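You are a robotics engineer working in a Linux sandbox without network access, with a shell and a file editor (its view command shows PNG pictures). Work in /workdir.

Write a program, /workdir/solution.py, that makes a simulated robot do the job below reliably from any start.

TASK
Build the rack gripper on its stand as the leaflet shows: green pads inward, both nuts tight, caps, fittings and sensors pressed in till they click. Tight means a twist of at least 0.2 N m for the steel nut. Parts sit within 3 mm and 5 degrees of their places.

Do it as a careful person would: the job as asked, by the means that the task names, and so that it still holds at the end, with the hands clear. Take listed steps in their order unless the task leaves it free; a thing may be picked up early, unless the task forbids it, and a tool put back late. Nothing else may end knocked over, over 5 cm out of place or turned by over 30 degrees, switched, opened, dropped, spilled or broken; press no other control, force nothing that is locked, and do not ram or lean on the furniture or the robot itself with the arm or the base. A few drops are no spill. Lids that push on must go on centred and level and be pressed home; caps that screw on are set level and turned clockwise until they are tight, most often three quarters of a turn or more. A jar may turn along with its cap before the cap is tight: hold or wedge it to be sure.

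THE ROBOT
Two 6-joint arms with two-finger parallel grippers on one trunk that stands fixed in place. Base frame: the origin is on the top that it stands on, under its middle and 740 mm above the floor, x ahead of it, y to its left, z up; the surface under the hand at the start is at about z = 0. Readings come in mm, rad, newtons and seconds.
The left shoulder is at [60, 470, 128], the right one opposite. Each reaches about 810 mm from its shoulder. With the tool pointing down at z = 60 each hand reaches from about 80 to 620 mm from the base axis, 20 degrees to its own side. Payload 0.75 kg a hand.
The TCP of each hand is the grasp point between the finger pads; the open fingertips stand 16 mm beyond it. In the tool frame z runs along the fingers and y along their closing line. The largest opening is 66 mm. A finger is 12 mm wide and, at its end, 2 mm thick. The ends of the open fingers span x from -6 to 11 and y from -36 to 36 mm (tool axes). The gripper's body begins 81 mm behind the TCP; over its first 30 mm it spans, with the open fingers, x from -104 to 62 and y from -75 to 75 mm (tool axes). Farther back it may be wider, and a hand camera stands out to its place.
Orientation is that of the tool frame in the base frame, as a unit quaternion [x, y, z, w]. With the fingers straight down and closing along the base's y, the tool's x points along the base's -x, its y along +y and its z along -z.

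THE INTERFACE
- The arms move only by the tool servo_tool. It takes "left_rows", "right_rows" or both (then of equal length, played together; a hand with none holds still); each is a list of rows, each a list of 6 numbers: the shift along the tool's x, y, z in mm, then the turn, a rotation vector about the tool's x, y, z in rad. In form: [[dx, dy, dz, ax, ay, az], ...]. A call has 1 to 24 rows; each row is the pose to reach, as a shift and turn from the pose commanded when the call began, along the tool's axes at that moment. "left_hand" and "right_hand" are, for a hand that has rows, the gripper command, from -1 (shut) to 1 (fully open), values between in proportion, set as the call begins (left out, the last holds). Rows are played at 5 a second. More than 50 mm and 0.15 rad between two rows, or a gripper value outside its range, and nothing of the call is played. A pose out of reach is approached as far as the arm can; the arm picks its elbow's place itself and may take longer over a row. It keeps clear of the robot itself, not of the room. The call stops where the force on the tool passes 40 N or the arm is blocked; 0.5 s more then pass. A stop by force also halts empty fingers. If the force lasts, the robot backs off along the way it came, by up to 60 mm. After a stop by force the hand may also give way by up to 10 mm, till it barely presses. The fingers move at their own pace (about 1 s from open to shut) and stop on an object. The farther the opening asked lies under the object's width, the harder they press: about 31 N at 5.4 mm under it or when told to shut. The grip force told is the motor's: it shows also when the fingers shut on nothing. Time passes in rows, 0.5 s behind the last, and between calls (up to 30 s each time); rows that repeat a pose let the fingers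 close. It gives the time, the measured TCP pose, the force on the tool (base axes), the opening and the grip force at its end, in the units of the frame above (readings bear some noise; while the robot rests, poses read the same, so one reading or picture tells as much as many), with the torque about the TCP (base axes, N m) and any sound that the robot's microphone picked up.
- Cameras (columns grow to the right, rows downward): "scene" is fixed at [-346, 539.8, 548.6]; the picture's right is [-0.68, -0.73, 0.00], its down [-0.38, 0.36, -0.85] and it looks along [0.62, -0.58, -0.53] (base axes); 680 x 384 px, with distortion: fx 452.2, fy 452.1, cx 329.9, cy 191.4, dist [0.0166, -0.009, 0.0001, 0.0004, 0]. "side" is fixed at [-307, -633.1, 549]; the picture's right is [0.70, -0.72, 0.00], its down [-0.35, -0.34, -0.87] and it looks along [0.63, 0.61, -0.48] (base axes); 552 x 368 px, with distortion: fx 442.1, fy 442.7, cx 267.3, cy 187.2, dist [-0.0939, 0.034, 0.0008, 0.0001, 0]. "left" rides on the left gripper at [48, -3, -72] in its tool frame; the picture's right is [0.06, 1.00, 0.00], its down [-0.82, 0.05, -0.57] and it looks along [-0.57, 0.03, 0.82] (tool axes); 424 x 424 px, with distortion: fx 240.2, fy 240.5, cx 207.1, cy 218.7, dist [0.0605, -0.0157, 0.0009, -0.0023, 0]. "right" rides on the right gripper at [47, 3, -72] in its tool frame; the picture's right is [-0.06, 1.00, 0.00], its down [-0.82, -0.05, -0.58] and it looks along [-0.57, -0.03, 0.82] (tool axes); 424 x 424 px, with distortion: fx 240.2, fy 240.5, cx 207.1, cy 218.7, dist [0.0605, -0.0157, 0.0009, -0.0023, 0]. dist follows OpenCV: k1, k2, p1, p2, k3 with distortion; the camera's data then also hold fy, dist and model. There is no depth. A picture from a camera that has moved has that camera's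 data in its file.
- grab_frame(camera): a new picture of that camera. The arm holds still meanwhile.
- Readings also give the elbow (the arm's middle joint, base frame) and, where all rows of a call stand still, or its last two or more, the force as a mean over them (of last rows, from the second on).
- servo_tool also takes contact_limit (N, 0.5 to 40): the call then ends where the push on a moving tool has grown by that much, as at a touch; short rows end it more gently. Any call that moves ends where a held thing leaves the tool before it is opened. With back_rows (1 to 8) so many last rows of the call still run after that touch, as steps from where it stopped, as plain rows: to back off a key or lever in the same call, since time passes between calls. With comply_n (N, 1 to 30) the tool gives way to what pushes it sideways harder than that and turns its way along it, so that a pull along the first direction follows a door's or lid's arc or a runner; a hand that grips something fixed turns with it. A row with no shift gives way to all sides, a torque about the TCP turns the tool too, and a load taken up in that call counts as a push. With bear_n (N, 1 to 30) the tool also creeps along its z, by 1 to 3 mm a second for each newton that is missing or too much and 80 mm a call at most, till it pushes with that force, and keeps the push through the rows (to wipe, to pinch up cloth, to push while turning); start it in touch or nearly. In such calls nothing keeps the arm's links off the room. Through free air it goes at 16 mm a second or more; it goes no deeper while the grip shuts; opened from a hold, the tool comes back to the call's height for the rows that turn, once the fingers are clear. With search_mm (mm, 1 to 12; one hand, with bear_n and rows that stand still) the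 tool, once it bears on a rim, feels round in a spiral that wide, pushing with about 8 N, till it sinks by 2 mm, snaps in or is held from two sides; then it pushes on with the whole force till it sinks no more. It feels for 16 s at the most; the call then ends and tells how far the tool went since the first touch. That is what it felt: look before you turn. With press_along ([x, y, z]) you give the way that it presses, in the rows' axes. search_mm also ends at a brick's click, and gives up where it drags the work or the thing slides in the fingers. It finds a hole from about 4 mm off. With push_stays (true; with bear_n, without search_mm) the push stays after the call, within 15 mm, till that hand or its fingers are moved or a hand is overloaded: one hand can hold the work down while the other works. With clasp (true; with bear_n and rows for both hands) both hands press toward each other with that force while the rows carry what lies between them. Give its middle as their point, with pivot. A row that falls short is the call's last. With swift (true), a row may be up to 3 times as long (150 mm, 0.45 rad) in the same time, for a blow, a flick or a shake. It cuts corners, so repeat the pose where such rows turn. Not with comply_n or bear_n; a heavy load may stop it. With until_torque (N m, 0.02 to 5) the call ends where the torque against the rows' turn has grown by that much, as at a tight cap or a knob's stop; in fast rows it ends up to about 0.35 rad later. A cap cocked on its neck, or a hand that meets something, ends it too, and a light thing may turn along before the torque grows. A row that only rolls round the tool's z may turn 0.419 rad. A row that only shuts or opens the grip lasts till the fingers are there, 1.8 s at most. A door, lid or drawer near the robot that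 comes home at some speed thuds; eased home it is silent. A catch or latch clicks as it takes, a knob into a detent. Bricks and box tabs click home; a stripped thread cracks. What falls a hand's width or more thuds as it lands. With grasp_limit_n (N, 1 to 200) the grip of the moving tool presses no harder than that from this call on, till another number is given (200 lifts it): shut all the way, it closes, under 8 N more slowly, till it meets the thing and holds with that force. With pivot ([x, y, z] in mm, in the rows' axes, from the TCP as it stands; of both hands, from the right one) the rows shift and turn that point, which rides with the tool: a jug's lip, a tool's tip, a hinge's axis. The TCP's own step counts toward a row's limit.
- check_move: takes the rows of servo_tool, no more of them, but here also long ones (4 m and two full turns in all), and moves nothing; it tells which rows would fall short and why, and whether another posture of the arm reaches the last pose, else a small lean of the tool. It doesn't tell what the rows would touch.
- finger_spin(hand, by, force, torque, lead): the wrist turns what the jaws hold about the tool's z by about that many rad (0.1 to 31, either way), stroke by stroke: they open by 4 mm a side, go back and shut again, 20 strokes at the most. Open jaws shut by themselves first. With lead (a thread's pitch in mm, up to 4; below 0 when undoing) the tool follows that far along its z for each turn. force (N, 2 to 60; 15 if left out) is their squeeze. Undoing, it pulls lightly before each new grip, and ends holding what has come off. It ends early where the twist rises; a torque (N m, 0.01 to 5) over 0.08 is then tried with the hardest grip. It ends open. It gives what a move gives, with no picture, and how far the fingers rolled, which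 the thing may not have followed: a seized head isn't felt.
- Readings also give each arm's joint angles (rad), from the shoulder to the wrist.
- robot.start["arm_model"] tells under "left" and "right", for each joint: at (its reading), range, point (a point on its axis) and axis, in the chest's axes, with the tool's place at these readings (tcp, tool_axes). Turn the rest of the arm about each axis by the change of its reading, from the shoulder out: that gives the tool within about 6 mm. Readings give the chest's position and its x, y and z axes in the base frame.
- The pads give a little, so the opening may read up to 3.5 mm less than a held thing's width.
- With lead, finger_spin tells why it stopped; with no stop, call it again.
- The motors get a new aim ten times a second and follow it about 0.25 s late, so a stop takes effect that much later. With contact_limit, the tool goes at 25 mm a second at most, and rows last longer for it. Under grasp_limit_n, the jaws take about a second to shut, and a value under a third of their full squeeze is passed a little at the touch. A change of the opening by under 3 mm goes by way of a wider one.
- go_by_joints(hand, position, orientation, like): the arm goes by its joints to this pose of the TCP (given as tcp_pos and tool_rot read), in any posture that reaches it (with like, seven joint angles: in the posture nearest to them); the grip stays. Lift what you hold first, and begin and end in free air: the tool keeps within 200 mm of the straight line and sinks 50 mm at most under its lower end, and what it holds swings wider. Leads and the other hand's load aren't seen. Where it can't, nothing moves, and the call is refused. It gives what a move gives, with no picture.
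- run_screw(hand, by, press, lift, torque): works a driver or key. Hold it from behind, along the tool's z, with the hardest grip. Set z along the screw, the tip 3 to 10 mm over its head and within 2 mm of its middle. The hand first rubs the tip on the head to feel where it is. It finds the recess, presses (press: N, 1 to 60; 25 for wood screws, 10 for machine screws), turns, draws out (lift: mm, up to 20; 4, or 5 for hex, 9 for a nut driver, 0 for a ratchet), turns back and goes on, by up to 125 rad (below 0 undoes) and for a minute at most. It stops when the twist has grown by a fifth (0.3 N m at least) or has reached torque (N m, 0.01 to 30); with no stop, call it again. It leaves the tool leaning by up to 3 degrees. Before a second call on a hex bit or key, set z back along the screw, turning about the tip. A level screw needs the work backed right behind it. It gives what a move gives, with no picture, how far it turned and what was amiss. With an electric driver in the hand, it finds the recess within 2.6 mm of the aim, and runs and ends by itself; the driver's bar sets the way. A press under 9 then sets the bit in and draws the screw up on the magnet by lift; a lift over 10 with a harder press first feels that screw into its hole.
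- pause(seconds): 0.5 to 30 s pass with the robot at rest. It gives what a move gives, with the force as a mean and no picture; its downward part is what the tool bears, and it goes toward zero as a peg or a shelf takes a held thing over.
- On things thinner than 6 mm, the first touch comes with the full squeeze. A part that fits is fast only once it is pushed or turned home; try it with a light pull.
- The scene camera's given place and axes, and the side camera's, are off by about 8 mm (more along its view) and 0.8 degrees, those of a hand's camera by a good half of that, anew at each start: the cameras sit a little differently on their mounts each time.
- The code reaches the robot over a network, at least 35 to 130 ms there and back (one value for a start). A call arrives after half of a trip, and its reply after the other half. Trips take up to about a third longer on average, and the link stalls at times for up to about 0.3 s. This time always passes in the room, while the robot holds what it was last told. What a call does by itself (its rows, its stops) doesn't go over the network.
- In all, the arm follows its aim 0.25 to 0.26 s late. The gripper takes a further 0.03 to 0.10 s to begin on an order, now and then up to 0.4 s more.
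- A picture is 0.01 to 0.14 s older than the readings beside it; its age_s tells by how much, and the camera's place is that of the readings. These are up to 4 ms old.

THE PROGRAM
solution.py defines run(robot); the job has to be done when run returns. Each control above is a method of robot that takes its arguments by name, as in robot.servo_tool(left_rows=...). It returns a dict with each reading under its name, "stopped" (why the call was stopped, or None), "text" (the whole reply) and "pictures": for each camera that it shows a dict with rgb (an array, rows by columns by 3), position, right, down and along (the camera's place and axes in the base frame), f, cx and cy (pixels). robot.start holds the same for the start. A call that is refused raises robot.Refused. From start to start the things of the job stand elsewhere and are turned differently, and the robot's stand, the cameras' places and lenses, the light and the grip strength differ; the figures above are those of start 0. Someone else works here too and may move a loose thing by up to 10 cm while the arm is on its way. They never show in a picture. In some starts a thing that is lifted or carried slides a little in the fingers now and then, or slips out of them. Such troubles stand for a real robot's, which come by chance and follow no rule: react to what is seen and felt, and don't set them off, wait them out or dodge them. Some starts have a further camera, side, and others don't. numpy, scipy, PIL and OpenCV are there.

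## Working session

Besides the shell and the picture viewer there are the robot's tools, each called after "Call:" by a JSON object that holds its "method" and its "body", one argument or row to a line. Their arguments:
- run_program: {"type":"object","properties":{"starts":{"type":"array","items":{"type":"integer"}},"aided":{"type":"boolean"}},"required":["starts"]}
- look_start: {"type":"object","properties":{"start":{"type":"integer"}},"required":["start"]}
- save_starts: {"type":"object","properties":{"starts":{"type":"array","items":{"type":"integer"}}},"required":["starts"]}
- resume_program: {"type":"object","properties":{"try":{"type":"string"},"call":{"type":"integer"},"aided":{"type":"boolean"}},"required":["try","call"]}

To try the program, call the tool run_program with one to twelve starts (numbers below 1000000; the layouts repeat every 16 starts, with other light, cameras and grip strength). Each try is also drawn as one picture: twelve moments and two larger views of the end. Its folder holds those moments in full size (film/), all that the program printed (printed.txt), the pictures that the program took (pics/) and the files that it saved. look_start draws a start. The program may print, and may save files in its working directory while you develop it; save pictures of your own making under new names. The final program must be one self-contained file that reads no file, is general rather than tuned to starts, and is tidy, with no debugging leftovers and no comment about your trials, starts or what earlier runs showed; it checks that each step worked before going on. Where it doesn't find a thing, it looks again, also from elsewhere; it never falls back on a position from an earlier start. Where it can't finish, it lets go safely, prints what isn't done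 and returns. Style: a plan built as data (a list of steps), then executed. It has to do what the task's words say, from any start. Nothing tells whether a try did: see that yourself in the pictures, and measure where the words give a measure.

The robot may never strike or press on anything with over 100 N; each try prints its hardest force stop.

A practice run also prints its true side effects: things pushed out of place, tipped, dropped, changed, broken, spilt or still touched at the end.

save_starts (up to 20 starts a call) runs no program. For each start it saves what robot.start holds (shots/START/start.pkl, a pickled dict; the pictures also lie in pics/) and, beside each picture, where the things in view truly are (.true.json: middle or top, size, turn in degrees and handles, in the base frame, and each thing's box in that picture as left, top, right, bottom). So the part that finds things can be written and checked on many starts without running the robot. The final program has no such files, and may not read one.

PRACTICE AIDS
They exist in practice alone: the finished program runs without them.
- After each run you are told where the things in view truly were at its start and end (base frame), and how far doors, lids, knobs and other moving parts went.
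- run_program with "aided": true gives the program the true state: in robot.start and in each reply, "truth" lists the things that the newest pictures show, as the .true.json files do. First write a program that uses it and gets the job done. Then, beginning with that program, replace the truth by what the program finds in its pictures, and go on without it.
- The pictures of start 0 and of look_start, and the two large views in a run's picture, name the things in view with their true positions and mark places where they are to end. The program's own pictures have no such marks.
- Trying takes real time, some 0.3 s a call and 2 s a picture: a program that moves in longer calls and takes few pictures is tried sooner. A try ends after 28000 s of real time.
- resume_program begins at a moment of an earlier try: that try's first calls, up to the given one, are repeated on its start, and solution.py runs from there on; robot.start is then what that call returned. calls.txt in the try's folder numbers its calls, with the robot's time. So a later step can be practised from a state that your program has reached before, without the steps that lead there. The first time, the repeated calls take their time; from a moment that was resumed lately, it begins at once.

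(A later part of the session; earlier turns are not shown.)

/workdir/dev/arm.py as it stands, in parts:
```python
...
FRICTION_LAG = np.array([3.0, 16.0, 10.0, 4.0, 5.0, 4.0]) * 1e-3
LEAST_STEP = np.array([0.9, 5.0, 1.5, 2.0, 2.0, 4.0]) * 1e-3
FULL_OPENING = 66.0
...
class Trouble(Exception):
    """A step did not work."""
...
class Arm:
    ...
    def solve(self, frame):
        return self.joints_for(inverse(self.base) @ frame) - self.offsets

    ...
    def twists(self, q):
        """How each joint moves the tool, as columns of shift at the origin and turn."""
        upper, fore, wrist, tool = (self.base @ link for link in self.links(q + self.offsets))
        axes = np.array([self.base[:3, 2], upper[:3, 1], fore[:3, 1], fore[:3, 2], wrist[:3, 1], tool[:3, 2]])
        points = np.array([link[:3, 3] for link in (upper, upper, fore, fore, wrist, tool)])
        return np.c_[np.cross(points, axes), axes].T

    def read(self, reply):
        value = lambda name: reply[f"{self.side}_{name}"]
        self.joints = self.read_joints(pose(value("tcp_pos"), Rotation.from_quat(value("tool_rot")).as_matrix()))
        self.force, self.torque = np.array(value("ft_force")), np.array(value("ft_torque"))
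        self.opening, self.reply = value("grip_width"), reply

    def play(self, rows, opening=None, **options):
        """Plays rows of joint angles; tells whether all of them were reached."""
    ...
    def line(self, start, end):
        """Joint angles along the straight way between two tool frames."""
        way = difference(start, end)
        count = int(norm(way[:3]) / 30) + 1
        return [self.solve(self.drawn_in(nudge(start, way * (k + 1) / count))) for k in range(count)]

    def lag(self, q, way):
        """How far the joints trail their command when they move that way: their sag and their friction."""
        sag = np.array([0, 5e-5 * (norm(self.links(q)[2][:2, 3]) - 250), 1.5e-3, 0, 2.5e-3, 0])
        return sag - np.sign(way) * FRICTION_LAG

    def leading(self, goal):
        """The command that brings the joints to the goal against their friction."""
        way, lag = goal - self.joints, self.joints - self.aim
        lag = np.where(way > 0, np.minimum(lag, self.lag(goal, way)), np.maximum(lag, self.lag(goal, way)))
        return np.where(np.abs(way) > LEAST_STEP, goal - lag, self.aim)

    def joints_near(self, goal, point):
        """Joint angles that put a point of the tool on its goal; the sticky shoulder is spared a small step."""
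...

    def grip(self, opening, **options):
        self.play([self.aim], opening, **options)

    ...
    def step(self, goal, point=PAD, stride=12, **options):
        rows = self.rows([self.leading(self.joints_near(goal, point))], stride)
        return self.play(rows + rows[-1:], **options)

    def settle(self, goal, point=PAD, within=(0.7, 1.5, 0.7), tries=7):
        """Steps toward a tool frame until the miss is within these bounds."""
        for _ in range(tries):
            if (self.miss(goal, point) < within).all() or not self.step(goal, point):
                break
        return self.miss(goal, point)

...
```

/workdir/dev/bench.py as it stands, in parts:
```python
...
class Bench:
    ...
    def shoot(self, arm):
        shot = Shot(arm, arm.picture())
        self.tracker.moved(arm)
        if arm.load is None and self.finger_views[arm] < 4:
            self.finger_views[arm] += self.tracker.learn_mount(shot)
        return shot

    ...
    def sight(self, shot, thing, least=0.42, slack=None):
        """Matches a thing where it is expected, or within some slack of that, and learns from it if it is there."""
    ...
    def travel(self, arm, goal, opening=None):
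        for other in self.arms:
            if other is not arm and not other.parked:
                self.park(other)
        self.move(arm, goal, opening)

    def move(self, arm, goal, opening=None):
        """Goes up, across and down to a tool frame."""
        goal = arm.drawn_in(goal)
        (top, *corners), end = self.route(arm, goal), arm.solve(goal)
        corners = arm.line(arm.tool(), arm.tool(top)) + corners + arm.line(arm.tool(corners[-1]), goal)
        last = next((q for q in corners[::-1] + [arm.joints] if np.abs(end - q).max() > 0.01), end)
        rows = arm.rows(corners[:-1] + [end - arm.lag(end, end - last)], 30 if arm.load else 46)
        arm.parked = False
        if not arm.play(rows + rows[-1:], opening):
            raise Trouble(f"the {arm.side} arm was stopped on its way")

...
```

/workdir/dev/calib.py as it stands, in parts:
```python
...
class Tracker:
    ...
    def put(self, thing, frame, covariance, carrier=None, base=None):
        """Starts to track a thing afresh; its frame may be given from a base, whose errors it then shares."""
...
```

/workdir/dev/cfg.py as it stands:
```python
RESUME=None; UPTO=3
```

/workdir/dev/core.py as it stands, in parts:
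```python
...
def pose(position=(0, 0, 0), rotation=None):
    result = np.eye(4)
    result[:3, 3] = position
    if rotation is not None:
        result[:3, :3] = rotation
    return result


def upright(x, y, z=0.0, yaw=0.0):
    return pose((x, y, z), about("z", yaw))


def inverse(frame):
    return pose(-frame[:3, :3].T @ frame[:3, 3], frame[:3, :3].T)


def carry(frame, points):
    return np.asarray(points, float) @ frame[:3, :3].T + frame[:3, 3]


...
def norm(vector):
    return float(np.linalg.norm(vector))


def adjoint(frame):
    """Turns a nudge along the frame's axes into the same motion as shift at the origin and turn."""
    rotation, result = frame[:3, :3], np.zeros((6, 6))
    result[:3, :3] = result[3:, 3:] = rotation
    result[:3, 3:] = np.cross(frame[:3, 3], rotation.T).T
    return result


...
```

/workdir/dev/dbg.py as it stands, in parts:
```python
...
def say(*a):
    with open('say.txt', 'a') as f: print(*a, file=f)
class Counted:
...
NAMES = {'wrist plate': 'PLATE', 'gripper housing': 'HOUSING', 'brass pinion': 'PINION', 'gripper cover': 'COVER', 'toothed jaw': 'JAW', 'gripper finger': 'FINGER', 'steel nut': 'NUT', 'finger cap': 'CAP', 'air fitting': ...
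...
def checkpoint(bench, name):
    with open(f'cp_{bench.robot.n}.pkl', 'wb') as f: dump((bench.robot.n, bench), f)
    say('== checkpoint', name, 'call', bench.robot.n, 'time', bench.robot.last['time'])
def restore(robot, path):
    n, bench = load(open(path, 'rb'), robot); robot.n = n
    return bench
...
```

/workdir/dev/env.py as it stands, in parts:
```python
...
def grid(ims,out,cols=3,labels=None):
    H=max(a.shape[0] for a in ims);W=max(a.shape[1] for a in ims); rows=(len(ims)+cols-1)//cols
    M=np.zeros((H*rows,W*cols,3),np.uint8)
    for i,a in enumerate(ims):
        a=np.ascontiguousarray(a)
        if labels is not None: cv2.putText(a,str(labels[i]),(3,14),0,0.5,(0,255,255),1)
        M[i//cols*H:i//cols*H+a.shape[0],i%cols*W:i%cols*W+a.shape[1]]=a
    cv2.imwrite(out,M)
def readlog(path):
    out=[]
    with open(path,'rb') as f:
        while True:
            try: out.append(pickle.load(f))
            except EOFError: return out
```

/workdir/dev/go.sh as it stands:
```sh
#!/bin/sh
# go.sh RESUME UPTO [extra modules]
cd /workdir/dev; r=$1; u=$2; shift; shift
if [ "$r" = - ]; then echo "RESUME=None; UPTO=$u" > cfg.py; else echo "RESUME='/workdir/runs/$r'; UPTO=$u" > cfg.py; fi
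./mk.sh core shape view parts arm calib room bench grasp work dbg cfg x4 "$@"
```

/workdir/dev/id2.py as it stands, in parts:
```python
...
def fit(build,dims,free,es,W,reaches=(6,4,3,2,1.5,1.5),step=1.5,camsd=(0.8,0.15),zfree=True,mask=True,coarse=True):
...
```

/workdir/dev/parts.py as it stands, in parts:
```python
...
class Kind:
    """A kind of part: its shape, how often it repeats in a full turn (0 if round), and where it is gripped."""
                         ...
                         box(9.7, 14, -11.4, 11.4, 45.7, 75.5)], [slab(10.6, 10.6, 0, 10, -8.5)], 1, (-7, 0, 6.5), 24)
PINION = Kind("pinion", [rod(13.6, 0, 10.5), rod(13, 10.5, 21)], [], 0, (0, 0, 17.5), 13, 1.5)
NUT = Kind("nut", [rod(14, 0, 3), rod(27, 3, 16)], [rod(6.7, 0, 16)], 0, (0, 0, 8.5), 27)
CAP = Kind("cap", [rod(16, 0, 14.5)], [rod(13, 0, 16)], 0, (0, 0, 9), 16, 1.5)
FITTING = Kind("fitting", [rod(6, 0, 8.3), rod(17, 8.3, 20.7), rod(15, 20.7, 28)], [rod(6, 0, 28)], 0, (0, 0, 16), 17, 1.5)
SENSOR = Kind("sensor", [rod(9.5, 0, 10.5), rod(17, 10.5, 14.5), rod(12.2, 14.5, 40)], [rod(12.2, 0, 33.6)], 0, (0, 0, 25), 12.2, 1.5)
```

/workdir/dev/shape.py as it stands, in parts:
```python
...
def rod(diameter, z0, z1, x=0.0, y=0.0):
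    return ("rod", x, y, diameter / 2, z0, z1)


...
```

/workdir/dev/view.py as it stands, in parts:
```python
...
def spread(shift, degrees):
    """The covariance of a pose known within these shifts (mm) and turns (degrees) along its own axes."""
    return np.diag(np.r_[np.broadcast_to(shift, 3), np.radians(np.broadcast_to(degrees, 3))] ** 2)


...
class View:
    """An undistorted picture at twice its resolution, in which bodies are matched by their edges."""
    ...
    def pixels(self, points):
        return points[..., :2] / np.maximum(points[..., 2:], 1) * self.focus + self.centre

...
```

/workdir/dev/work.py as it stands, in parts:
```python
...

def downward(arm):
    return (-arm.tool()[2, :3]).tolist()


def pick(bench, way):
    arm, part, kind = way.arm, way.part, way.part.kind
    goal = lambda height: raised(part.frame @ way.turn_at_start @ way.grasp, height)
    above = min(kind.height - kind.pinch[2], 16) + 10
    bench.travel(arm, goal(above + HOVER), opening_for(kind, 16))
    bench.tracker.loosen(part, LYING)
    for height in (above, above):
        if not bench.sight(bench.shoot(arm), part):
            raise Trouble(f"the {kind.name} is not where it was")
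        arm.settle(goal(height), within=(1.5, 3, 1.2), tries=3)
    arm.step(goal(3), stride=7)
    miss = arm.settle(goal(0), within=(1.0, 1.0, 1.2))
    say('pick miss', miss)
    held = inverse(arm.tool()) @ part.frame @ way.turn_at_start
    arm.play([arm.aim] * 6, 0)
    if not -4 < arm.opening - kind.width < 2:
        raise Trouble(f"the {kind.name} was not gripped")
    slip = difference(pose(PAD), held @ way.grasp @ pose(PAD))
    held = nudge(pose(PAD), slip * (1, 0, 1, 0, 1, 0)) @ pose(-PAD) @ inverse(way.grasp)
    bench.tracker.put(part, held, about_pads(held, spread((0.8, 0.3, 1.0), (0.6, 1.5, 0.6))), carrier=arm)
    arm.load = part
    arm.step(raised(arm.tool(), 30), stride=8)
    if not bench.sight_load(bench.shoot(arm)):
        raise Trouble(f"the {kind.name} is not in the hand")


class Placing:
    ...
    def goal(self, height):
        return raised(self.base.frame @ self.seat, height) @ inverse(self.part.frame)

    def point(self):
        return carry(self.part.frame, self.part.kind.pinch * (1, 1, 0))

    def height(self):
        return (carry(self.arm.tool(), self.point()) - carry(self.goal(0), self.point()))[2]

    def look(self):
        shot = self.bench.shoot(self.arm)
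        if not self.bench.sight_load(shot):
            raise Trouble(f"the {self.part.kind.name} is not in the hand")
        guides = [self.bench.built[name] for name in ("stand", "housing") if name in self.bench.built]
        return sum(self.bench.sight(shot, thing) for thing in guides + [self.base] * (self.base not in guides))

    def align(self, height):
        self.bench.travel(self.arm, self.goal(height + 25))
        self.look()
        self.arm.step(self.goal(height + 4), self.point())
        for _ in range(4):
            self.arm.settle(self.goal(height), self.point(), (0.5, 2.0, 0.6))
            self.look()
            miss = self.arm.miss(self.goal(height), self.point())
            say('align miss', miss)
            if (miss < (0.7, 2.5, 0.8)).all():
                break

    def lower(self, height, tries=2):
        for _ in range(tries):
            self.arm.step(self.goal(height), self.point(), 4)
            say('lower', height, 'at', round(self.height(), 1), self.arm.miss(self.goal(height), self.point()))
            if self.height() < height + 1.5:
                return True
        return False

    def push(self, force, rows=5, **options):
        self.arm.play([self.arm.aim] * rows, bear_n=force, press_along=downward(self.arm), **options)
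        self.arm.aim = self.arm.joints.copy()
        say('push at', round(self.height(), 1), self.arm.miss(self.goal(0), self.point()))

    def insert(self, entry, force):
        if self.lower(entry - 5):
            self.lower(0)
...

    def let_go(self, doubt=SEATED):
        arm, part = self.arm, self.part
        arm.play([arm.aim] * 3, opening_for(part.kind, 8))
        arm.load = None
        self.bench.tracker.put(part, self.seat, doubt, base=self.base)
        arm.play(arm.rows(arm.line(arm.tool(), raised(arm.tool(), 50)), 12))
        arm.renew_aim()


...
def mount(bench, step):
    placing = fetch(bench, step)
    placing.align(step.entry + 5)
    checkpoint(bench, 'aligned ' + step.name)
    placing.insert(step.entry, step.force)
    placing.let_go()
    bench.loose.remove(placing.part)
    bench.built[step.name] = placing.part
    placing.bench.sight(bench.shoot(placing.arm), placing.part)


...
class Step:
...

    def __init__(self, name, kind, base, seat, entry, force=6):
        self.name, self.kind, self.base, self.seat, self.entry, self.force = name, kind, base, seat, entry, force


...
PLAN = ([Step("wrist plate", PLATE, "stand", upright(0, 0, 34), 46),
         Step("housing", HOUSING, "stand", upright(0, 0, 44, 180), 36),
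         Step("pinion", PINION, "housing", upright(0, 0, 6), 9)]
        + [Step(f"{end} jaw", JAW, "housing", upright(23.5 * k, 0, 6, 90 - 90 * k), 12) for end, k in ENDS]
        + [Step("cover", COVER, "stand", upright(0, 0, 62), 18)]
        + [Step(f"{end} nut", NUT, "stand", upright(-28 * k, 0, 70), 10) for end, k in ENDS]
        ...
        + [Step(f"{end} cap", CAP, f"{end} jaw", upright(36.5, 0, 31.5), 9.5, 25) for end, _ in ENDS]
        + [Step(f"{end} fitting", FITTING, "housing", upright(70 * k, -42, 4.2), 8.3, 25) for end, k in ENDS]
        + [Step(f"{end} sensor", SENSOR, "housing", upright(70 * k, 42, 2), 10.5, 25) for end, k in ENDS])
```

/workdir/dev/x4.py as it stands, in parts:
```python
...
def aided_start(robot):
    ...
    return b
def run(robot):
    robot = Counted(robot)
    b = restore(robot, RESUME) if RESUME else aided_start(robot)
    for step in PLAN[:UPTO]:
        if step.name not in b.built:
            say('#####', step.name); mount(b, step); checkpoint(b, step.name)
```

Call:
{"method": "run_program", "body": {
  "starts": [0],
  "aided": true
}}

```text
start 0: the program ran to its end; ended at 395 s after 271 calls; force stops 0; side effects: none; picture: runs/012_start0/film.png
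truly, at the start (base frame, mm): wrist plate middle [326.0, 291.0, 5.0], turned 90.0 degrees; gripper housing middle [148.0, 258.0, 9.0], turned -8.0 degrees; brass pinion middle [415.0, 123.0, 11.0], turned 45.0 degrees; gripper cover middle [449.0, 315.0, 4.0], turned -9.0 degrees; toothed jaw middle [52.0, -212.0, 21.0], turned -155.0 degrees; gripper finger middle [413.0, -223.0, 40.0], turned 84.0 degrees; toothed jaw middle [527.0, -286.0, 21.0], turned 154.0 degrees; gripper finger middle [286.0, -163.0, 40.0], turned 125.0 degrees; steel nut middle [263.0, -384.0, 8.0], turned -147.0 degrees; finger cap middle [443.0, 17.0, 8.0], turned -137.0 degrees; air fitting middle [118.0, 107.0, 14.0], turned 63.0 degrees; jaw sensor middle [136.0, -38.0, 20.0], turned 119.0 degrees; steel nut middle [182.0, -135.0, 8.0], turned -54.0 degrees; finger cap middle [127.0, -114.0, 8.0], turned -100.0 degrees; air fitting middle [310.0, -267.0, 14.0], turned -112.0 degrees; jaw sensor middle [398.0, -329.0, 20.0], turned -81.0 degrees
truly, at the end (base frame, mm): wrist plate middle [326.0, 291.0, 5.0], turned 90.0 degrees; gripper housing middle [148.0, 258.0, 9.0], turned -8.0 degrees; brass pinion middle [415.0, 123.0, 11.0], turned 45.0 degrees; gripper cover middle [449.0, 315.0, 4.0], turned -9.0 degrees; toothed jaw middle [52.0, -212.0, 21.0], turned -155.0 degrees; gripper finger middle [413.0, -223.0, 40.0], turned 84.0 degrees; toothed jaw middle [527.0, -286.0, 21.0], turned 154.0 degrees; gripper finger middle [286.0, -163.0, 40.0], turned 125.0 degrees; finger cap middle [428.0, -74.0, 8.0], turned -131.0 degrees; air fitting middle [118.0, 107.0, 14.0], turned 63.0 degrees; jaw sensor middle [136.0, -38.0, 20.0], turned 119.0 degrees; steel nut middle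 [182.0, -135.0, 8.0], turned -54.0 degrees; finger cap middle [127.0, -114.0, 8.0], turned -100.0 degrees; air fitting middle [310.0, -267.0, 14.0], turned -112.0 degrees; jaw sensor middle [398.0, -329.0, 20.0], turned -81.0 degrees; parts block middle [363.0, -165.0, 9.0], turned -90.0 degrees
0 0.4 1.2 0.4 | 0.6 0.5 0.3 | 0.6 0.1 0.5 | 0.8 0.4 0.8 | 1.3 1.7 0.3 | 1.0 2.5 0.1
1 0.7 2.6 0.3 | 1.7 0.1 0.5 | 2.0 1.1 0.6 | 1.1 2.6 0.4 | 1.9 0.6 0.5 | 0.7 0.0 0.2
2 0.5 1.6 0.5 | 1.7 1.2 0.3 | 1.8 3.1 0.4 | 1.2 2.1 0.3 | 0.8 0.8 0.2 | 0.2 0.4 0.1
3 1.0 1.2 0.5 | 0.8 0.6 0.3 | 0.4 0.3 0.4 | 1.6 1.0 0.4 | 0.9 1.3 0.4 | 0.8 1.8 0.3
4 1.0 0.3 0.4 | 0.6 0.7 0.1 | 0.5 1.0 0.2 | 0.6 1.0 0.2 | 1.1 0.5 0.1 | 1.2 0.5 0.2
5 0.8 3.8 0.4 | 2.2 1.3 0.5 | 2.4 0.4 0.5 | 1.1 0.2 0.4 | 0.3 0.4 0.3 | 0.5 0.4 0.3
6 0.8 2.9 0.1 | 1.0 0.9 0.2 | 0.1 0.3 0.3 | 1.4 0.2 0.6 | 1.0 0.7 0.5 | 1.9 2.5 0.3
7 0.6 0.4 0.1 | 0.2 1.4 0.2 | 0.5 0.4 0.3 | 1.0 0.3 0.3 | 0.6 0.1 0.3 | 1.7 1.5 0.6
8 0.9 1.1 0.4 | 0.3 0.3 0.5 | 0.8 0.7 0.3 | 0.7 0.3 0.7 | 1.7 0.6 0.8 | 1.4 1.5 0.4
9 1.0 0.6 0.2 | 1.2 0.1 0.2 | 1.7 0.0 0.7 | 0.9 0.1 0.6 | 1.6 0.6 0.5 | 1.4 1.0 0.4
10 1.0 0.3 0.2 | 0.9 0.7 0.3 | 3.7 2.4 0.8 | 0.8 0.3 0.4 | 1.0 0.1 0.5 | 0.9 0.3 0.3
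11 0.2 0.3 0.0 | 0.8 1.4 0.3 | 1.2 1.3 0.3 | 0.8 0.6 0.5 | 1.8 1.3 0.7 | 1.9 1.8 0.2
none cap 0
none cap 0
```

```bash
cd /workdir/dev; python3 - <<'E'
s=open('arm.py').read()
a=s.index("    def leading("); b=s.index("    def grip(")
s=s[:a]+'''    def leading(self, goal, point):
        """The command that brings a point of the tool to its goal against friction; sticky joints are spared small steps."""
        q, lag = self.solve(goal), self.joints - self.aim
        way = q - self.joints
        sliding = np.sign(way) * (lag - self.lag(q, way)) < 0.5 * FRICTION_LAG
        spared = np.abs(way) < np.where(sliding, 0.4, 1) * LEAST_STEP
        moves = np.diag([1, 1, 0.3, 50, 50, 50]) @ adjoint(pose(-carry(goal, point))) @ self.twists(q)
        way[~spared] = np.linalg.lstsq(moves[:, ~spared], moves @ way, rcond=None)[0]
        edge = self.lag(q, way * np.clip(0.6 + np.abs(way) / (5 * FRICTION_LAG), 0, 1) / (np.abs(way) + 1e-9))
        lag = np.where(way > 0, np.minimum(lag, edge), np.maximum(lag, edge))
        return np.where(spared | (np.abs(way) < 0.001), self.aim, self.joints + way - lag)

'''+s[b:]
s=s.replace('''        return sag - np.sign(way) * FRICTION_LAG''','''        return sag - way * FRICTION_LAG''')
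s=s.replace('''        sliding = np.sign(way) * (lag - self.lag(q, way))''','''        sliding = np.sign(way) * (lag - self.lag(q, np.sign(way)))''')
s=s.replace("self.lag(q, way * np.clip(0.6 + np.abs(way) / (5 * FRICTION_LAG), 0, 1) / (np.abs(way) + 1e-9))","self.lag(q, np.sign(way) * np.minimum(0.7 + np.abs(way) / (6 * FRICTION_LAG), 1))")
s=s.replace("self.leading(self.joints_near(goal, point))","self.leading(goal, point)")
s=s.replace("LEAST_STEP = np.array([0.9, 5.0, 1.5, 2.0, 2.0, 4.0]) * 1e-3","LEAST_STEP = np.array([3.0, 9.0, 6.0, 0.0, 0.0, 4.0]) * 1e-3")
open('arm.py','w').write(s)
s=open('bench.py').read()
s=s.replace("arm.lag(end, end - last)","arm.lag(end, np.sign(end - last))")
open('bench.py','w').write(s)
E
cat > t7.py <<'E'
exec(open('env.py').read())
L=[e for e in readlog('../runs/012_start0/log.pkl') if e['tag']=='photo']; ims=[];labs=[]
K={k.name:k for k in (PINION,CAP,FITTING,SENSOR,NUT)}
for e in L:
    if e['lean']==0 or e['kind']=='cap': continue
    v=View(e['pic']); k=K[e['kind']]; T=inverse(e['C'])@e['W']; p=carry(T,(0,0,k.height/2)); c=v.pixels(p); sc=10/(v.focus[0]/p[2])
    M=np.array([[-sc,0,200+sc*c[0]],[0,-sc,250+sc*c[1]]]); ims.append(cv2.warpAffine((255*(np.clip(v.rgb,0,255)/255)**.7).astype(np.uint8)[:,:,::-1],M,(400,500),flags=cv2.INTER_CUBIC)); labs.append(f"{e['kind']} {p[2]:.0f} h{e['C'][2,3]:.0f}")
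grid(ims,'../v/o.png',4,labs)
E
python3 t7.py
```

```text
(no output)
```

View /workdir/v/o.png

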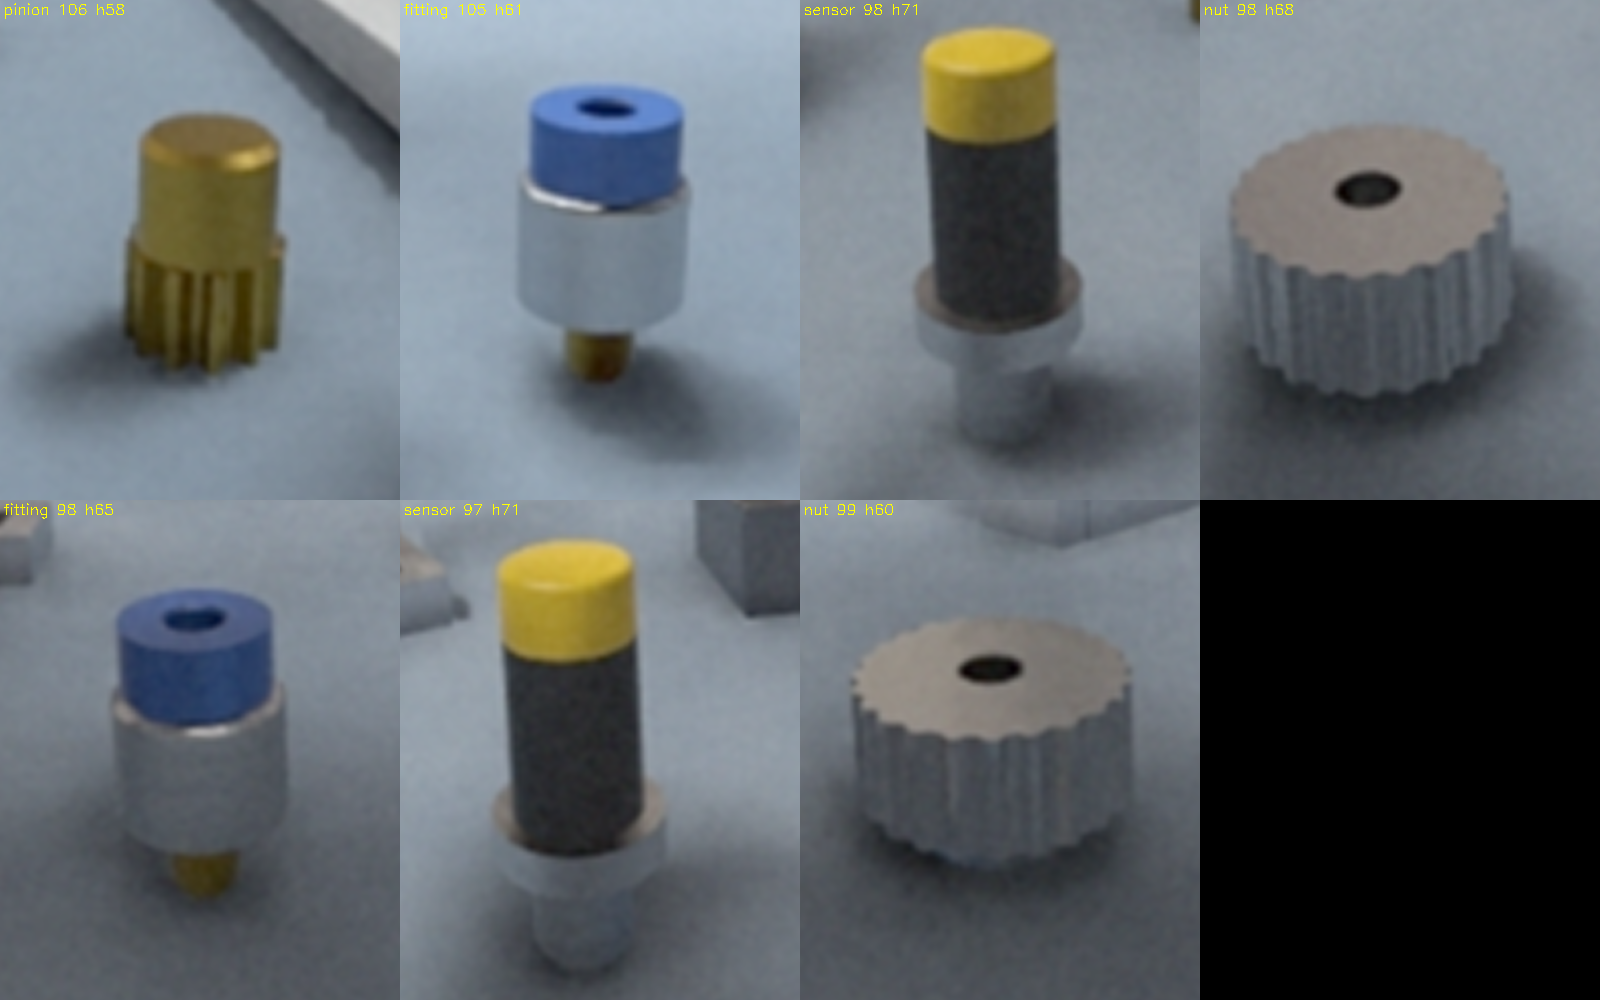

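```bash
cd /workdir/dev; cat > t8.py <<'E'
exec(open('id2.py').read())
L=[e for e in readlog('../runs/012_start0/log.pkl') if e['tag']=='photo']
B={'pinion':(lambda d:([rod(d['dt'],0,d['z1']),rod(d['d'],d['z1'],d['z2']),rod(d['d2'],d['z2'],21)],[]),dict(dt=15.5,z1=10,d=13.8,z2=20,d2=12),['dt','z1','d','z2','d2']),
 'fitting':(lambda d:([rod(d['s'],0,d['z1']),rod(d['d'],d['z1'],d['z2']),rod(d['d2'],d['z2'],28)],[rod(d['h'],0,28)]),dict(s=6.5,z1=8.3,d=17,z2=20.3,d2=15,h=6),['s','z1','d','z2','d2','h']),
 'sensor':(lambda d:([rod(d['s'],0,d['z1']),rod(d['d'],d['z1'],d['z2']),rod(d['d2'],d['z2'],d['z4'])],[rod(d['d2'],0,d['z3'])]),dict(s=9.8,z1=10.5,d=17,z2=14.5,d2=12.6,z3=32.5,z4=39.7),['s','z1','d','z2','d2','z3']),
 'nut':(lambda d:([rod(12,0,d['z1']),rod(d['d'],d['z1'],16)],[rod(d['h'],0,16)]),dict(z1=3,d=27.5,h=6.5),['z1','d','h'])}
allims=[]
for near in dict.fromkeys(e['near'] for e in L):
    es=[e for e in L if e['near']==near]; k=es[0]['kind']
    if k not in B: continue
    print(k,end=' '); d,W,ims=fit(*B[k],es,upright(*near),reaches=(4,3,2,1.5,1.5),step=1,camsd=(1.0,.2),mask=False)
    if len(allims)<12 and near[1]>-300 or k=='nut' and len(allims)<12: allims+=[cv2.resize(a,(300,int(300*a.shape[0]/a.shape[1]))) for a in ims]
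grid(allims[:12],'../v/o.png',6)
E
python3 t8.py
```

```text
pinion res 0.103 [414.19 123.67  -2.49] -7.0 {'dt': 16.3, 'z1': 10.47, 'd': 14.21, 'z2': 20.0, 'd2': 14.07}
fitting res 0.124 [117.42 107.34  -0.2 ] 8.2 {'s': 6.97, 'z1': 8.46, 'd': 17.24, 'z2': 20.99, 'd2': 15.27, 'h': 6.13}
sensor res 0.102 [136.25 -37.21   0.85] 2.2 {'s': 9.79, 'z1': 11.07, 'd': 16.96, 'z2': 15.06, 'd2': 12.76, 'z3': 32.89}
nut res 0.117 [ 260.54 -384.11    0.44] -18.0 {'z1': 1.86, 'd': 26.94, 'h': 6.63}
fitting res 0.131 [ 309.08 -267.06   -0.27] -5.2 {'s': 6.22, 'z1': 8.49, 'd': 17.04, 'z2': 21.11, 'd2': 15.19, 'h': 6.23}
sensor res 0.1 [ 395.79 -329.57    0.  ] 4.6 {'s': 8.79, 'z1': 10.74, 'd': 17.15, 'z2': 14.86, 'd2': 12.97, 'z3': 32.89}
nut res 0.125 [ 181.11 -134.48    0.61] 2.9 {'z1': 1.58, 'd': 27.07, 'h': 6.64}
```

View /workdir/v/o.png

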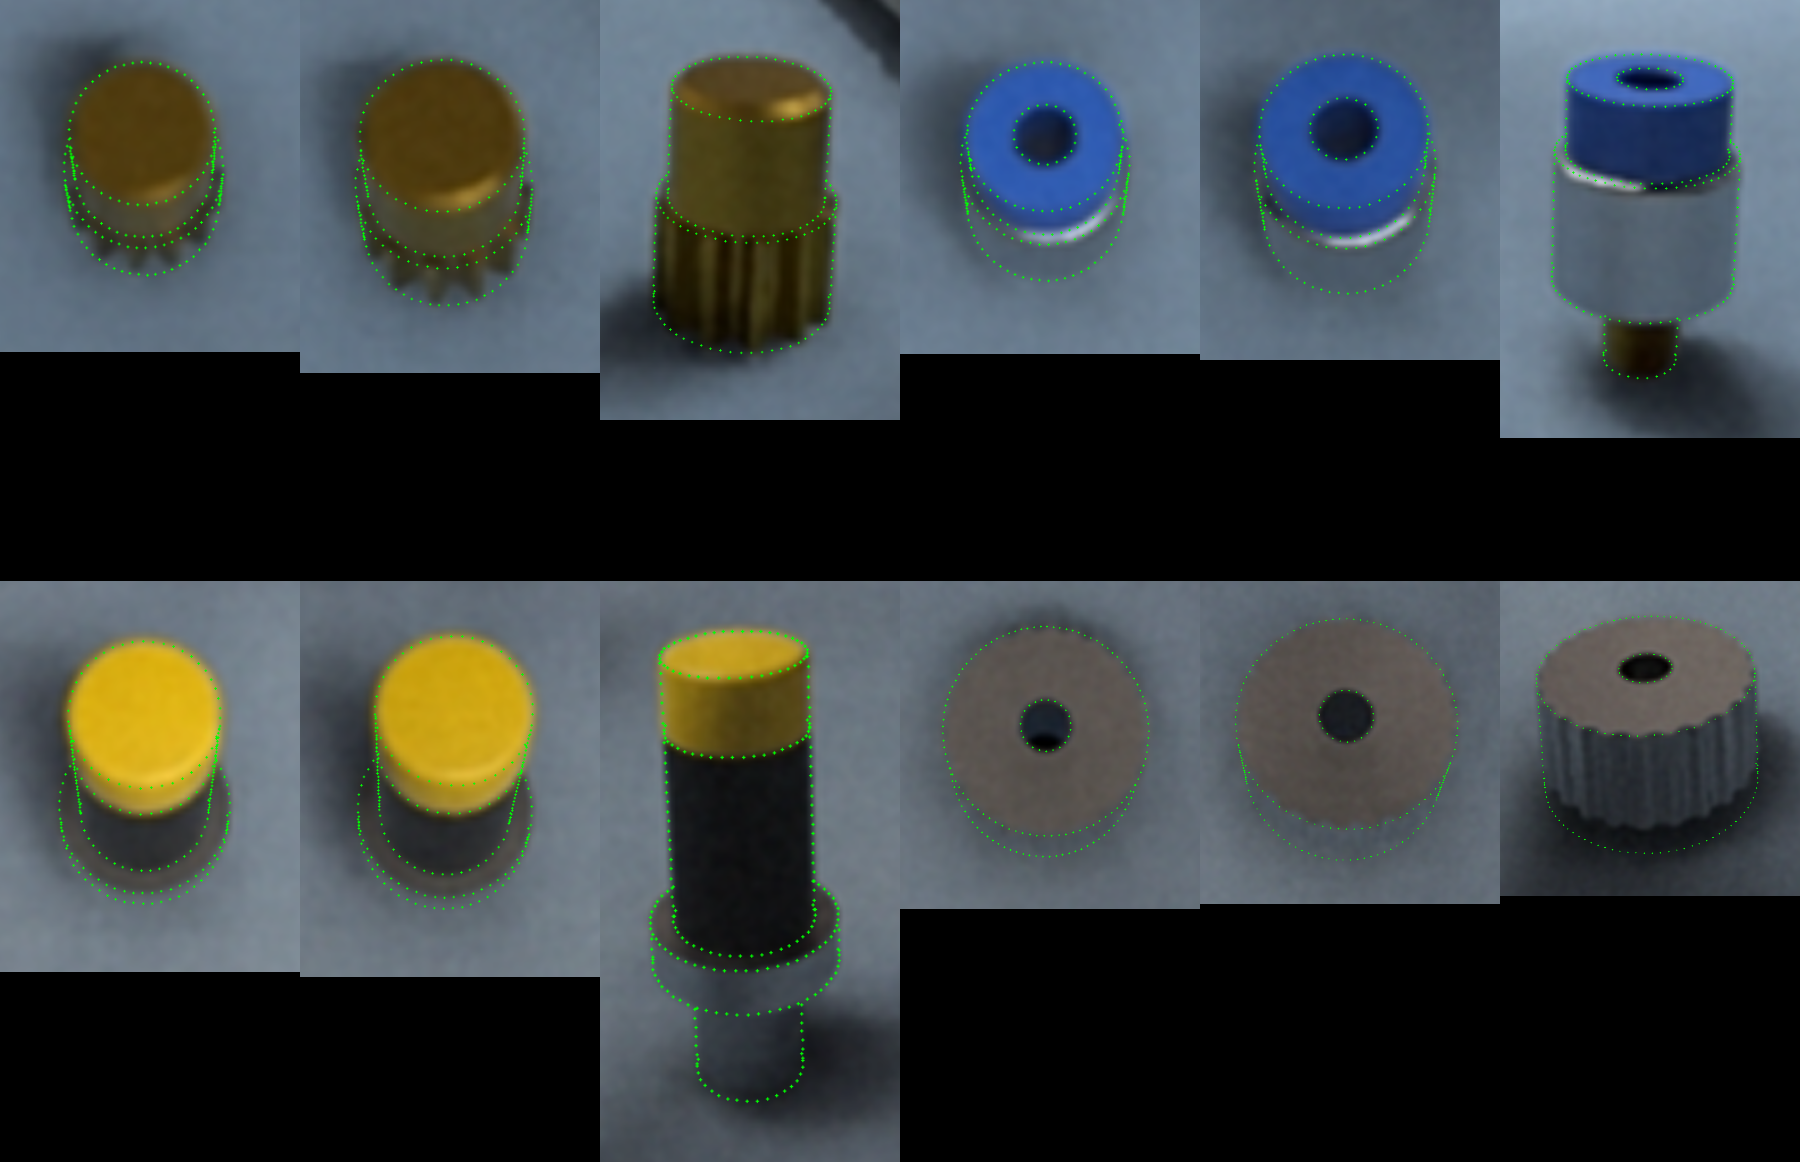

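```bash
cd /workdir/dev; python3 - <<'E'
s=open('parts.py').read()
a=s.index("PINION = ")
s=s[:a]+'''PINION = Kind("pinion", [rod(14, 0, 20.4)], [rod(14, 0, 10)], 0, (0, 0, 17.5), 14, 1.5)
NUT = Kind("nut", [rod(12, 0, 3.5), rod(27.1, 3.5, 16)], [rod(6.6, 0, 16)], 0, (0, 0, 9), 27)
CAP = Kind("cap", [rod(16, 0, 15.4)], [], 0, (0, 0, 9), 16, 1.5)
FITTING = Kind("fitting", [rod(6.6, 0, 8.5), rod(17.1, 8.5, 20.8), rod(15.2, 20.8, 28)], [rod(6.1, 0, 28)], 0, (0, 0, 16), 17, 1.5)
SENSOR = Kind("sensor", [rod(9.6, 0, 11), rod(17, 11, 15), rod(12.9, 15, 39.7)], [rod(12.9, 0, 33)], 0, (0, 0, 23), 13, 1.5)
'''
open('parts.py','w').write(s)
s=open('work.py').read()
a=s.index("    def align("); b=s.index("    def let_go(")
s=s[:a]+'''    def align(self, height):
        """Comes down to a height over the seat in steps, looking before each, until the part is well in line."""
        self.bench.travel(self.arm, self.goal(height + 28))
        self.look()
        for attempt in range(4):
            self.arm.step(self.goal(height + 8), self.point())
            self.arm.step(self.goal(height + 4), self.point())
            self.look()
            self.arm.settle(self.goal(height), self.point(), (0.6, 2.0, 0.6), 3)
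            miss = self.arm.miss(self.goal(height), self.point())
            say('align miss', miss)
            if (miss < (1.0, 3.0, 1.0)).all():
                break
            self.arm.step(self.goal(height + 20), self.point())

    def push(self, force, rows=3, **options):
        self.arm.play([self.arm.aim] * rows, bear_n=force, press_along=downward(self.arm), **options)
        self.arm.aim = self.arm.joints.copy()
        say('push at', round(self.height(), 1), self.arm.miss(self.goal(0), self.point()))

    def insert(self, entry, force):
        for _ in range(4):
            self.push(force, search_mm=4)
            if self.height() < 2:
                break

'''+s[b:]
s=s.replace("placing.align(step.entry + 5)","placing.align(step.entry + 4)").replace("entry, force=6)","entry, force=12)")
s=s.replace('''    for height in (above, above):
        if not bench.sight(bench.shoot(arm), part):
            raise Trouble(f"the {kind.name} is not where it was")
        arm.settle(goal(height), within=(1.5, 3, 1.2), tries=3)
    arm.step(goal(3), stride=7)
''','''    for height in (above + 4, above):
        if not bench.sight(bench.shoot(arm), part):
            raise Lost(f"the {kind.name} is not where it was")
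        arm.settle(goal(height), within=(1.5, 3, 1.2), tries=3)
    arm.step(goal(4), stride=7)
''').replace("miss = arm.settle(goal(0), within=(1.0, 1.0, 1.2))","miss = arm.settle(goal(0), within=(1.3, 1.0, 1.2), tries=4)")
s=s.replace("def downward(","class Lost(Trouble):\n    \"\"\"A part is not where it was thought to be.\"\"\"\n\n\ndef downward(")
s=s.replace("4.2), 8.3, 25","4), 8.5, 25").replace("42, 2), 10.5, 25","42, 1.5), 11, 25")
open('work.py','w').write(s)
s=open('x4.py').read()
a=s.index("def run(")
s=s[:a]+'''def reseed(b, kind):
    b.robot.grab_frame(camera='scene'); ts = b.robot.truth; ts = ts['things'] if isinstance(ts, dict) else ts
    for t in ts:
        if NAMES.get(t['name']) and globals()[NAMES[t['name']]] is kind and t['centre'][2] < 45:
            mine = [p for p in b.loose if p.kind is kind]
            if min(norm(p.frame[:2, 3] - t['centre'][:2]) for p in mine) > 5:
                others = [u['centre'][:2] for u in ts if u['name'] == t['name']]
                p = max(mine, key=lambda p: min(norm(p.frame[:2, 3] - o) for o in others))
                b.tracker.put(p, upright(*t['centre'][:2], 0, t['yaw']), spread((3, 3, .2), (.05, .05, 2))); say('reseed', t)
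def run(robot):
    robot = Counted(robot)
    b = restore(robot, RESUME) if RESUME else aided_start(robot)
    for step in PLAN[:UPTO]:
        if step.name not in b.built:
            say('#####', step.name)
            try: mount(b, step)
            except Lost: reseed(b, step.kind); mount(b, step)
            checkpoint(b, step.name)
'''
open('x4.py','w').write(s)
E
grep checkpoint ../runs/012_start0/say.txt; ./go.sh 012_start0/cp_38.pkl 6
```

```text
== checkpoint cal call 38 time 60.7
1169 /workdir/solution.py
```

Call:
{"method": "resume_program", "body": {
  "try": "012_start0",
  "call": 38,
  "aided": true
}}

```text
start 0: the program crashed; ended at 370 s after 184 calls; force stops 0; side effects: rg jaw1 is still touched; rg jaw1 does not stay where it was left; picture: runs/013_start0/film.png
truly, at the start (base frame, mm): wrist plate middle [326.0, 291.0, 5.0], turned 90.0 degrees; gripper housing middle [148.0, 258.0, 9.0], turned -8.0 degrees; brass pinion middle [415.0, 123.0, 11.0], turned 45.0 degrees; gripper cover middle [449.0, 315.0, 4.0], turned -9.0 degrees; toothed jaw middle [52.0, -212.0, 21.0], turned -155.0 degrees; gripper finger middle [413.0, -223.0, 40.0], turned 84.0 degrees; toothed jaw middle [527.0, -286.0, 21.0], turned 154.0 degrees; gripper finger middle [286.0, -163.0, 40.0], turned 125.0 degrees; steel nut middle [263.0, -384.0, 8.0], turned -147.0 degrees; finger cap middle [443.0, 17.0, 8.0], turned -137.0 degrees; air fitting middle [118.0, 107.0, 14.0], turned 63.0 degrees; jaw sensor middle [136.0, -38.0, 20.0], turned 119.0 degrees; steel nut middle [182.0, -135.0, 8.0], turned -54.0 degrees; finger cap middle [127.0, -114.0, 8.0], turned -100.0 degrees; air fitting middle [310.0, -267.0, 14.0], turned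 -112.0 degrees; jaw sensor middle [398.0, -329.0, 20.0], turned -81.0 degrees
truly, at the end (base frame, mm): wrist plate middle [315.0, 40.0, 39.0], turned -90.0 degrees; gripper housing middle [315.0, 40.0, 53.0], turned -89.0 degrees; brass pinion middle [303.0, 39.0, 59.0], turned -177.0 degrees; gripper cover middle [449.0, 315.0, 4.0], turned -9.0 degrees; toothed jaw middle [307.0, 69.0, 86.0], turned 86.0 degrees; gripper finger middle [413.0, -223.0, 40.0], turned 84.0 degrees; toothed jaw middle [311.0, 15.0, 120.0], turned -90.0 degrees; gripper finger middle [286.0, -163.0, 40.0], turned 125.0 degrees; steel nut middle [263.0, -384.0, 8.0], turned -147.0 degrees; finger cap middle [443.0, 17.0, 8.0], turned -137.0 degrees; air fitting middle [118.0, 107.0, 14.0], turned 63.0 degrees; jaw sensor middle [136.0, -38.0, 20.0], turned 119.0 degrees; steel nut middle [182.0, -135.0, 8.0], turned -54.0 degrees; finger cap middle [127.0, -114.0, 8.0], turned -100.0 degrees; air fitting middle [310.0, -267.0, 14.0], turned -112.0 degrees; jaw sensor middle [398.0, -329.0, 20.0], turned -81.0 degrees
Traceback (most recent call last):
  File "solution.py", line 1167, in run
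    try: mount(b, step)
         ~~~~~^^^^^^^^^
  File "solution.py", line 1039, in mount
    placing.align(step.entry + 4)
    ~~~~~~~~~~~~~^^^^^^^^^^^^^^^^
  File "solution.py", line 987, in align
    self.look()
    ~~~~~~~~~^^
  File "solution.py", line 980, in look
    raise Trouble(f"the {self.part.kind.name} is not in the hand")
<run_path>.Trouble: the jaw is not in the hand
```

```bash
cd /workdir/dev; cat > sh.sh <<'E'
#!/bin/sh
# sh.sh run [from-pattern] : compact log without plain moves
f=$(ls -d /workdir/runs/$1* | head -1)/say.txt
sed -n "/${2:-.}/,\$p" $f | grep -v "rows [0-9]*   pad .* w [0-9.]* $" | sed 's/ lag \[[^]]*\]//; s/the commanded pose is now the measured one//; s/the [a-z]* tool went since the first touch/went/; s/stopped in row [0-9]* ([a-z]* hand)//' | cut -c1-${3:-210}
E
chmod +x sh.sh; ./sh.sh 013 | grep -v " see "
```

```text
##### wrist plate
way left 2.0618535131499947 lean 0.0 yaw -89.95386304036096
 40 l rows 20 open 66  pad [327.1 292.8  64.3] F [ 1.8 -1.8  5.3] w 66.0 
pick miss [0.58 0.11 0.09]
 49 l rows 6 open 0  pad [326.4 292.    6. ] F [ 1.9 -2.7  7.9] w 49.2 
align miss [0.48 0.37 0.43]
== checkpoint aligned wrist plate call 61 time 96.2
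 62 l rows 3  {'bear_n': 12, 'search_mm': 4} pad [314.3  41.2  39.8] F [ 4.  -6.3  3.7] w 49.2 went: [-1.1, 1.4, -33.5] | : it sank and bears again, or is held from two sides; 
push at -0.2 [1.06 0.21 1.32]
 63 l rows 3 open 58  pad [314.3  41.1  39.5] F [ 2.8 -5.8  1.7] w 58.2 
== checkpoint wrist plate call 67 time 112.9
##### housing
way left 2.018671423546878 lean 0.0 yaw -89.94756812313689
 68 l rows 14 open 66  pad [144.1 261.6  66.8] F [ 1.5 -0.6  6.5] w 66.0 
reseed {'name': 'gripper housing', 'centre': [56.0, 273.0, 9.0], 'size': [180.0, 110.0, 18.0], 'yaw': -11.0, 'tilt': 0, 'foot_top_z': [0.0, 18.0]}
way left 2.018615005954544 lean 0.0 yaw -89.9494913555471
 77 l rows 6 open 66  pad [ 55.8 276.2  68.9] F [ 1.  -1.5  6.2] w 66.0 
pick miss [1.68 1.62 0.52]
 89 l rows 6 open 0  pad [ 55.8 274.5  10.3] F [ 0.2 -7.4 -0.7] w 51.8 
align miss [0.23 0.31 0.48]
== checkpoint aligned housing call 99 time 151.6
 100 l rows 3  {'bear_n': 12, 'search_mm': 4} pad [315.4  41.1  55.3] F [ 2.9 -4.3  3.6] w 51.8 went: [-0.6, 0.5, -35.5] | : it sank and bears again, or is held from two sides; 
push at 1.3 [0.92 1.3  2.09]
 101 l rows 3 open 60  pad [315.4  41.1  55.2] F [ 2.4 -5.2  1.9] w 59.8 
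== checkpoint housing call 105 time 168.6
##### pinion
way left 2.088788456657567 lean 0.0 yaw -90.0364814856363
 106 l rows 14 open 30  pad [414.  124.8  69. ] F [ 2.5 -3.3  5.3] w 29.9 
pick miss [0.95 0.47 0.16]
 120 l rows 6 open 0  pad [413.6 123.7  17.8] F [-9.5 10.3  0.1] w 12.4 
align miss [0.72 3.53 0.25]
align miss [1.27 0.99 0.69]
align miss [1.38 1.03 0.72]
align miss [2.65 2.   0.19]
== checkpoint aligned pinion call 158 time 229.1
 159 l rows 3  {'bear_n': 12, 'search_mm': 4} pad [315.3  39.4  74. ] F [-4.   8.8 12.1] w 12.4 went: [-4.3, 4.7, -3.7]
push at 4.5 [1.6  4.48 3.47]
 160 l rows 3  {'bear_n': 12, 'search_mm': 4} pad [304.5  42.7  68.8] F [ 2.9 -5.8  5.8] w 12.4 went: [-10.5, 3.0, -5.1] | : it sank and bears again, or is held from two sides; 
push at -0.7 [10.26  0.74  2.37]
 161 l rows 3 open 22  pad [308.3  43.4  69.3] F [ 3.5 -2.8  2.4] w 22.1 
== checkpoint pinion call 165 time 262.3
##### left jaw
way right 5.941731453494688 lean 19.999999999999993 yaw -90.11549953446968
 167 r rows 12 open 53  pad [  19.8 -229.3   87.9] F [-0.2  1.6  4.8] w 52.9 
pick miss [1.44 2.27 0.83]
 179 r rows 6 open 0  pad [  22.8 -225.6   18.8] F [0.9 2.3 4.3] w 36.1 
align miss [0.76 1.1  0.3 ]
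== checkpoint aligned left jaw call 192 time 298.2
 193 r rows 3  {'bear_n': 12, 'search_mm': 4} pad [315.6 101.7  76.1] F [ 0.  -2.   1.4] w 36.1 went: [-0.3, 1.9, -7.7] | : it sank and bears again, or is held from two sides; 
push at 5.6 [7.05 5.57 2.19]
 194 r rows 3  {'bear_n': 12, 'search_mm': 4} pad [313.6 101.1  72.7] F [  0.6 -18.    9.7] w 36.1 went: [-2.6, -1.2, -3.6]
push at 2.2 [7.13 2.2  4.7 ]
 195 r rows 3  {'bear_n': 12, 'search_mm': 4} pad [314.5 103.   71. ] F [ -2.2 -25.6  15.4] w 36.6 went: [0.6, 2.2, -1.5]
push at 0.5 [8.2  0.48 4.05]
 196 r rows 3 open 45  pad [310.3 107.7  68.6] F [ -0.1 -12.7  10.7] w 44.2 
== checkpoint left jaw call 200 time 340.6
##### right jaw
way right 2.926470588235292 lean 0.0 yaw 89.87858788746125
 201 r rows 13 open 53  pad [ 494.9 -272.2   75.1] F [9.  3.5 1.3] w 52.7 
pick miss [0.46 1.33 0.37]
 216 r rows 6 open 0  pad [ 498.2 -272.3   17.6] F [-4.6 -2.6  2.1] w 36.1 
```

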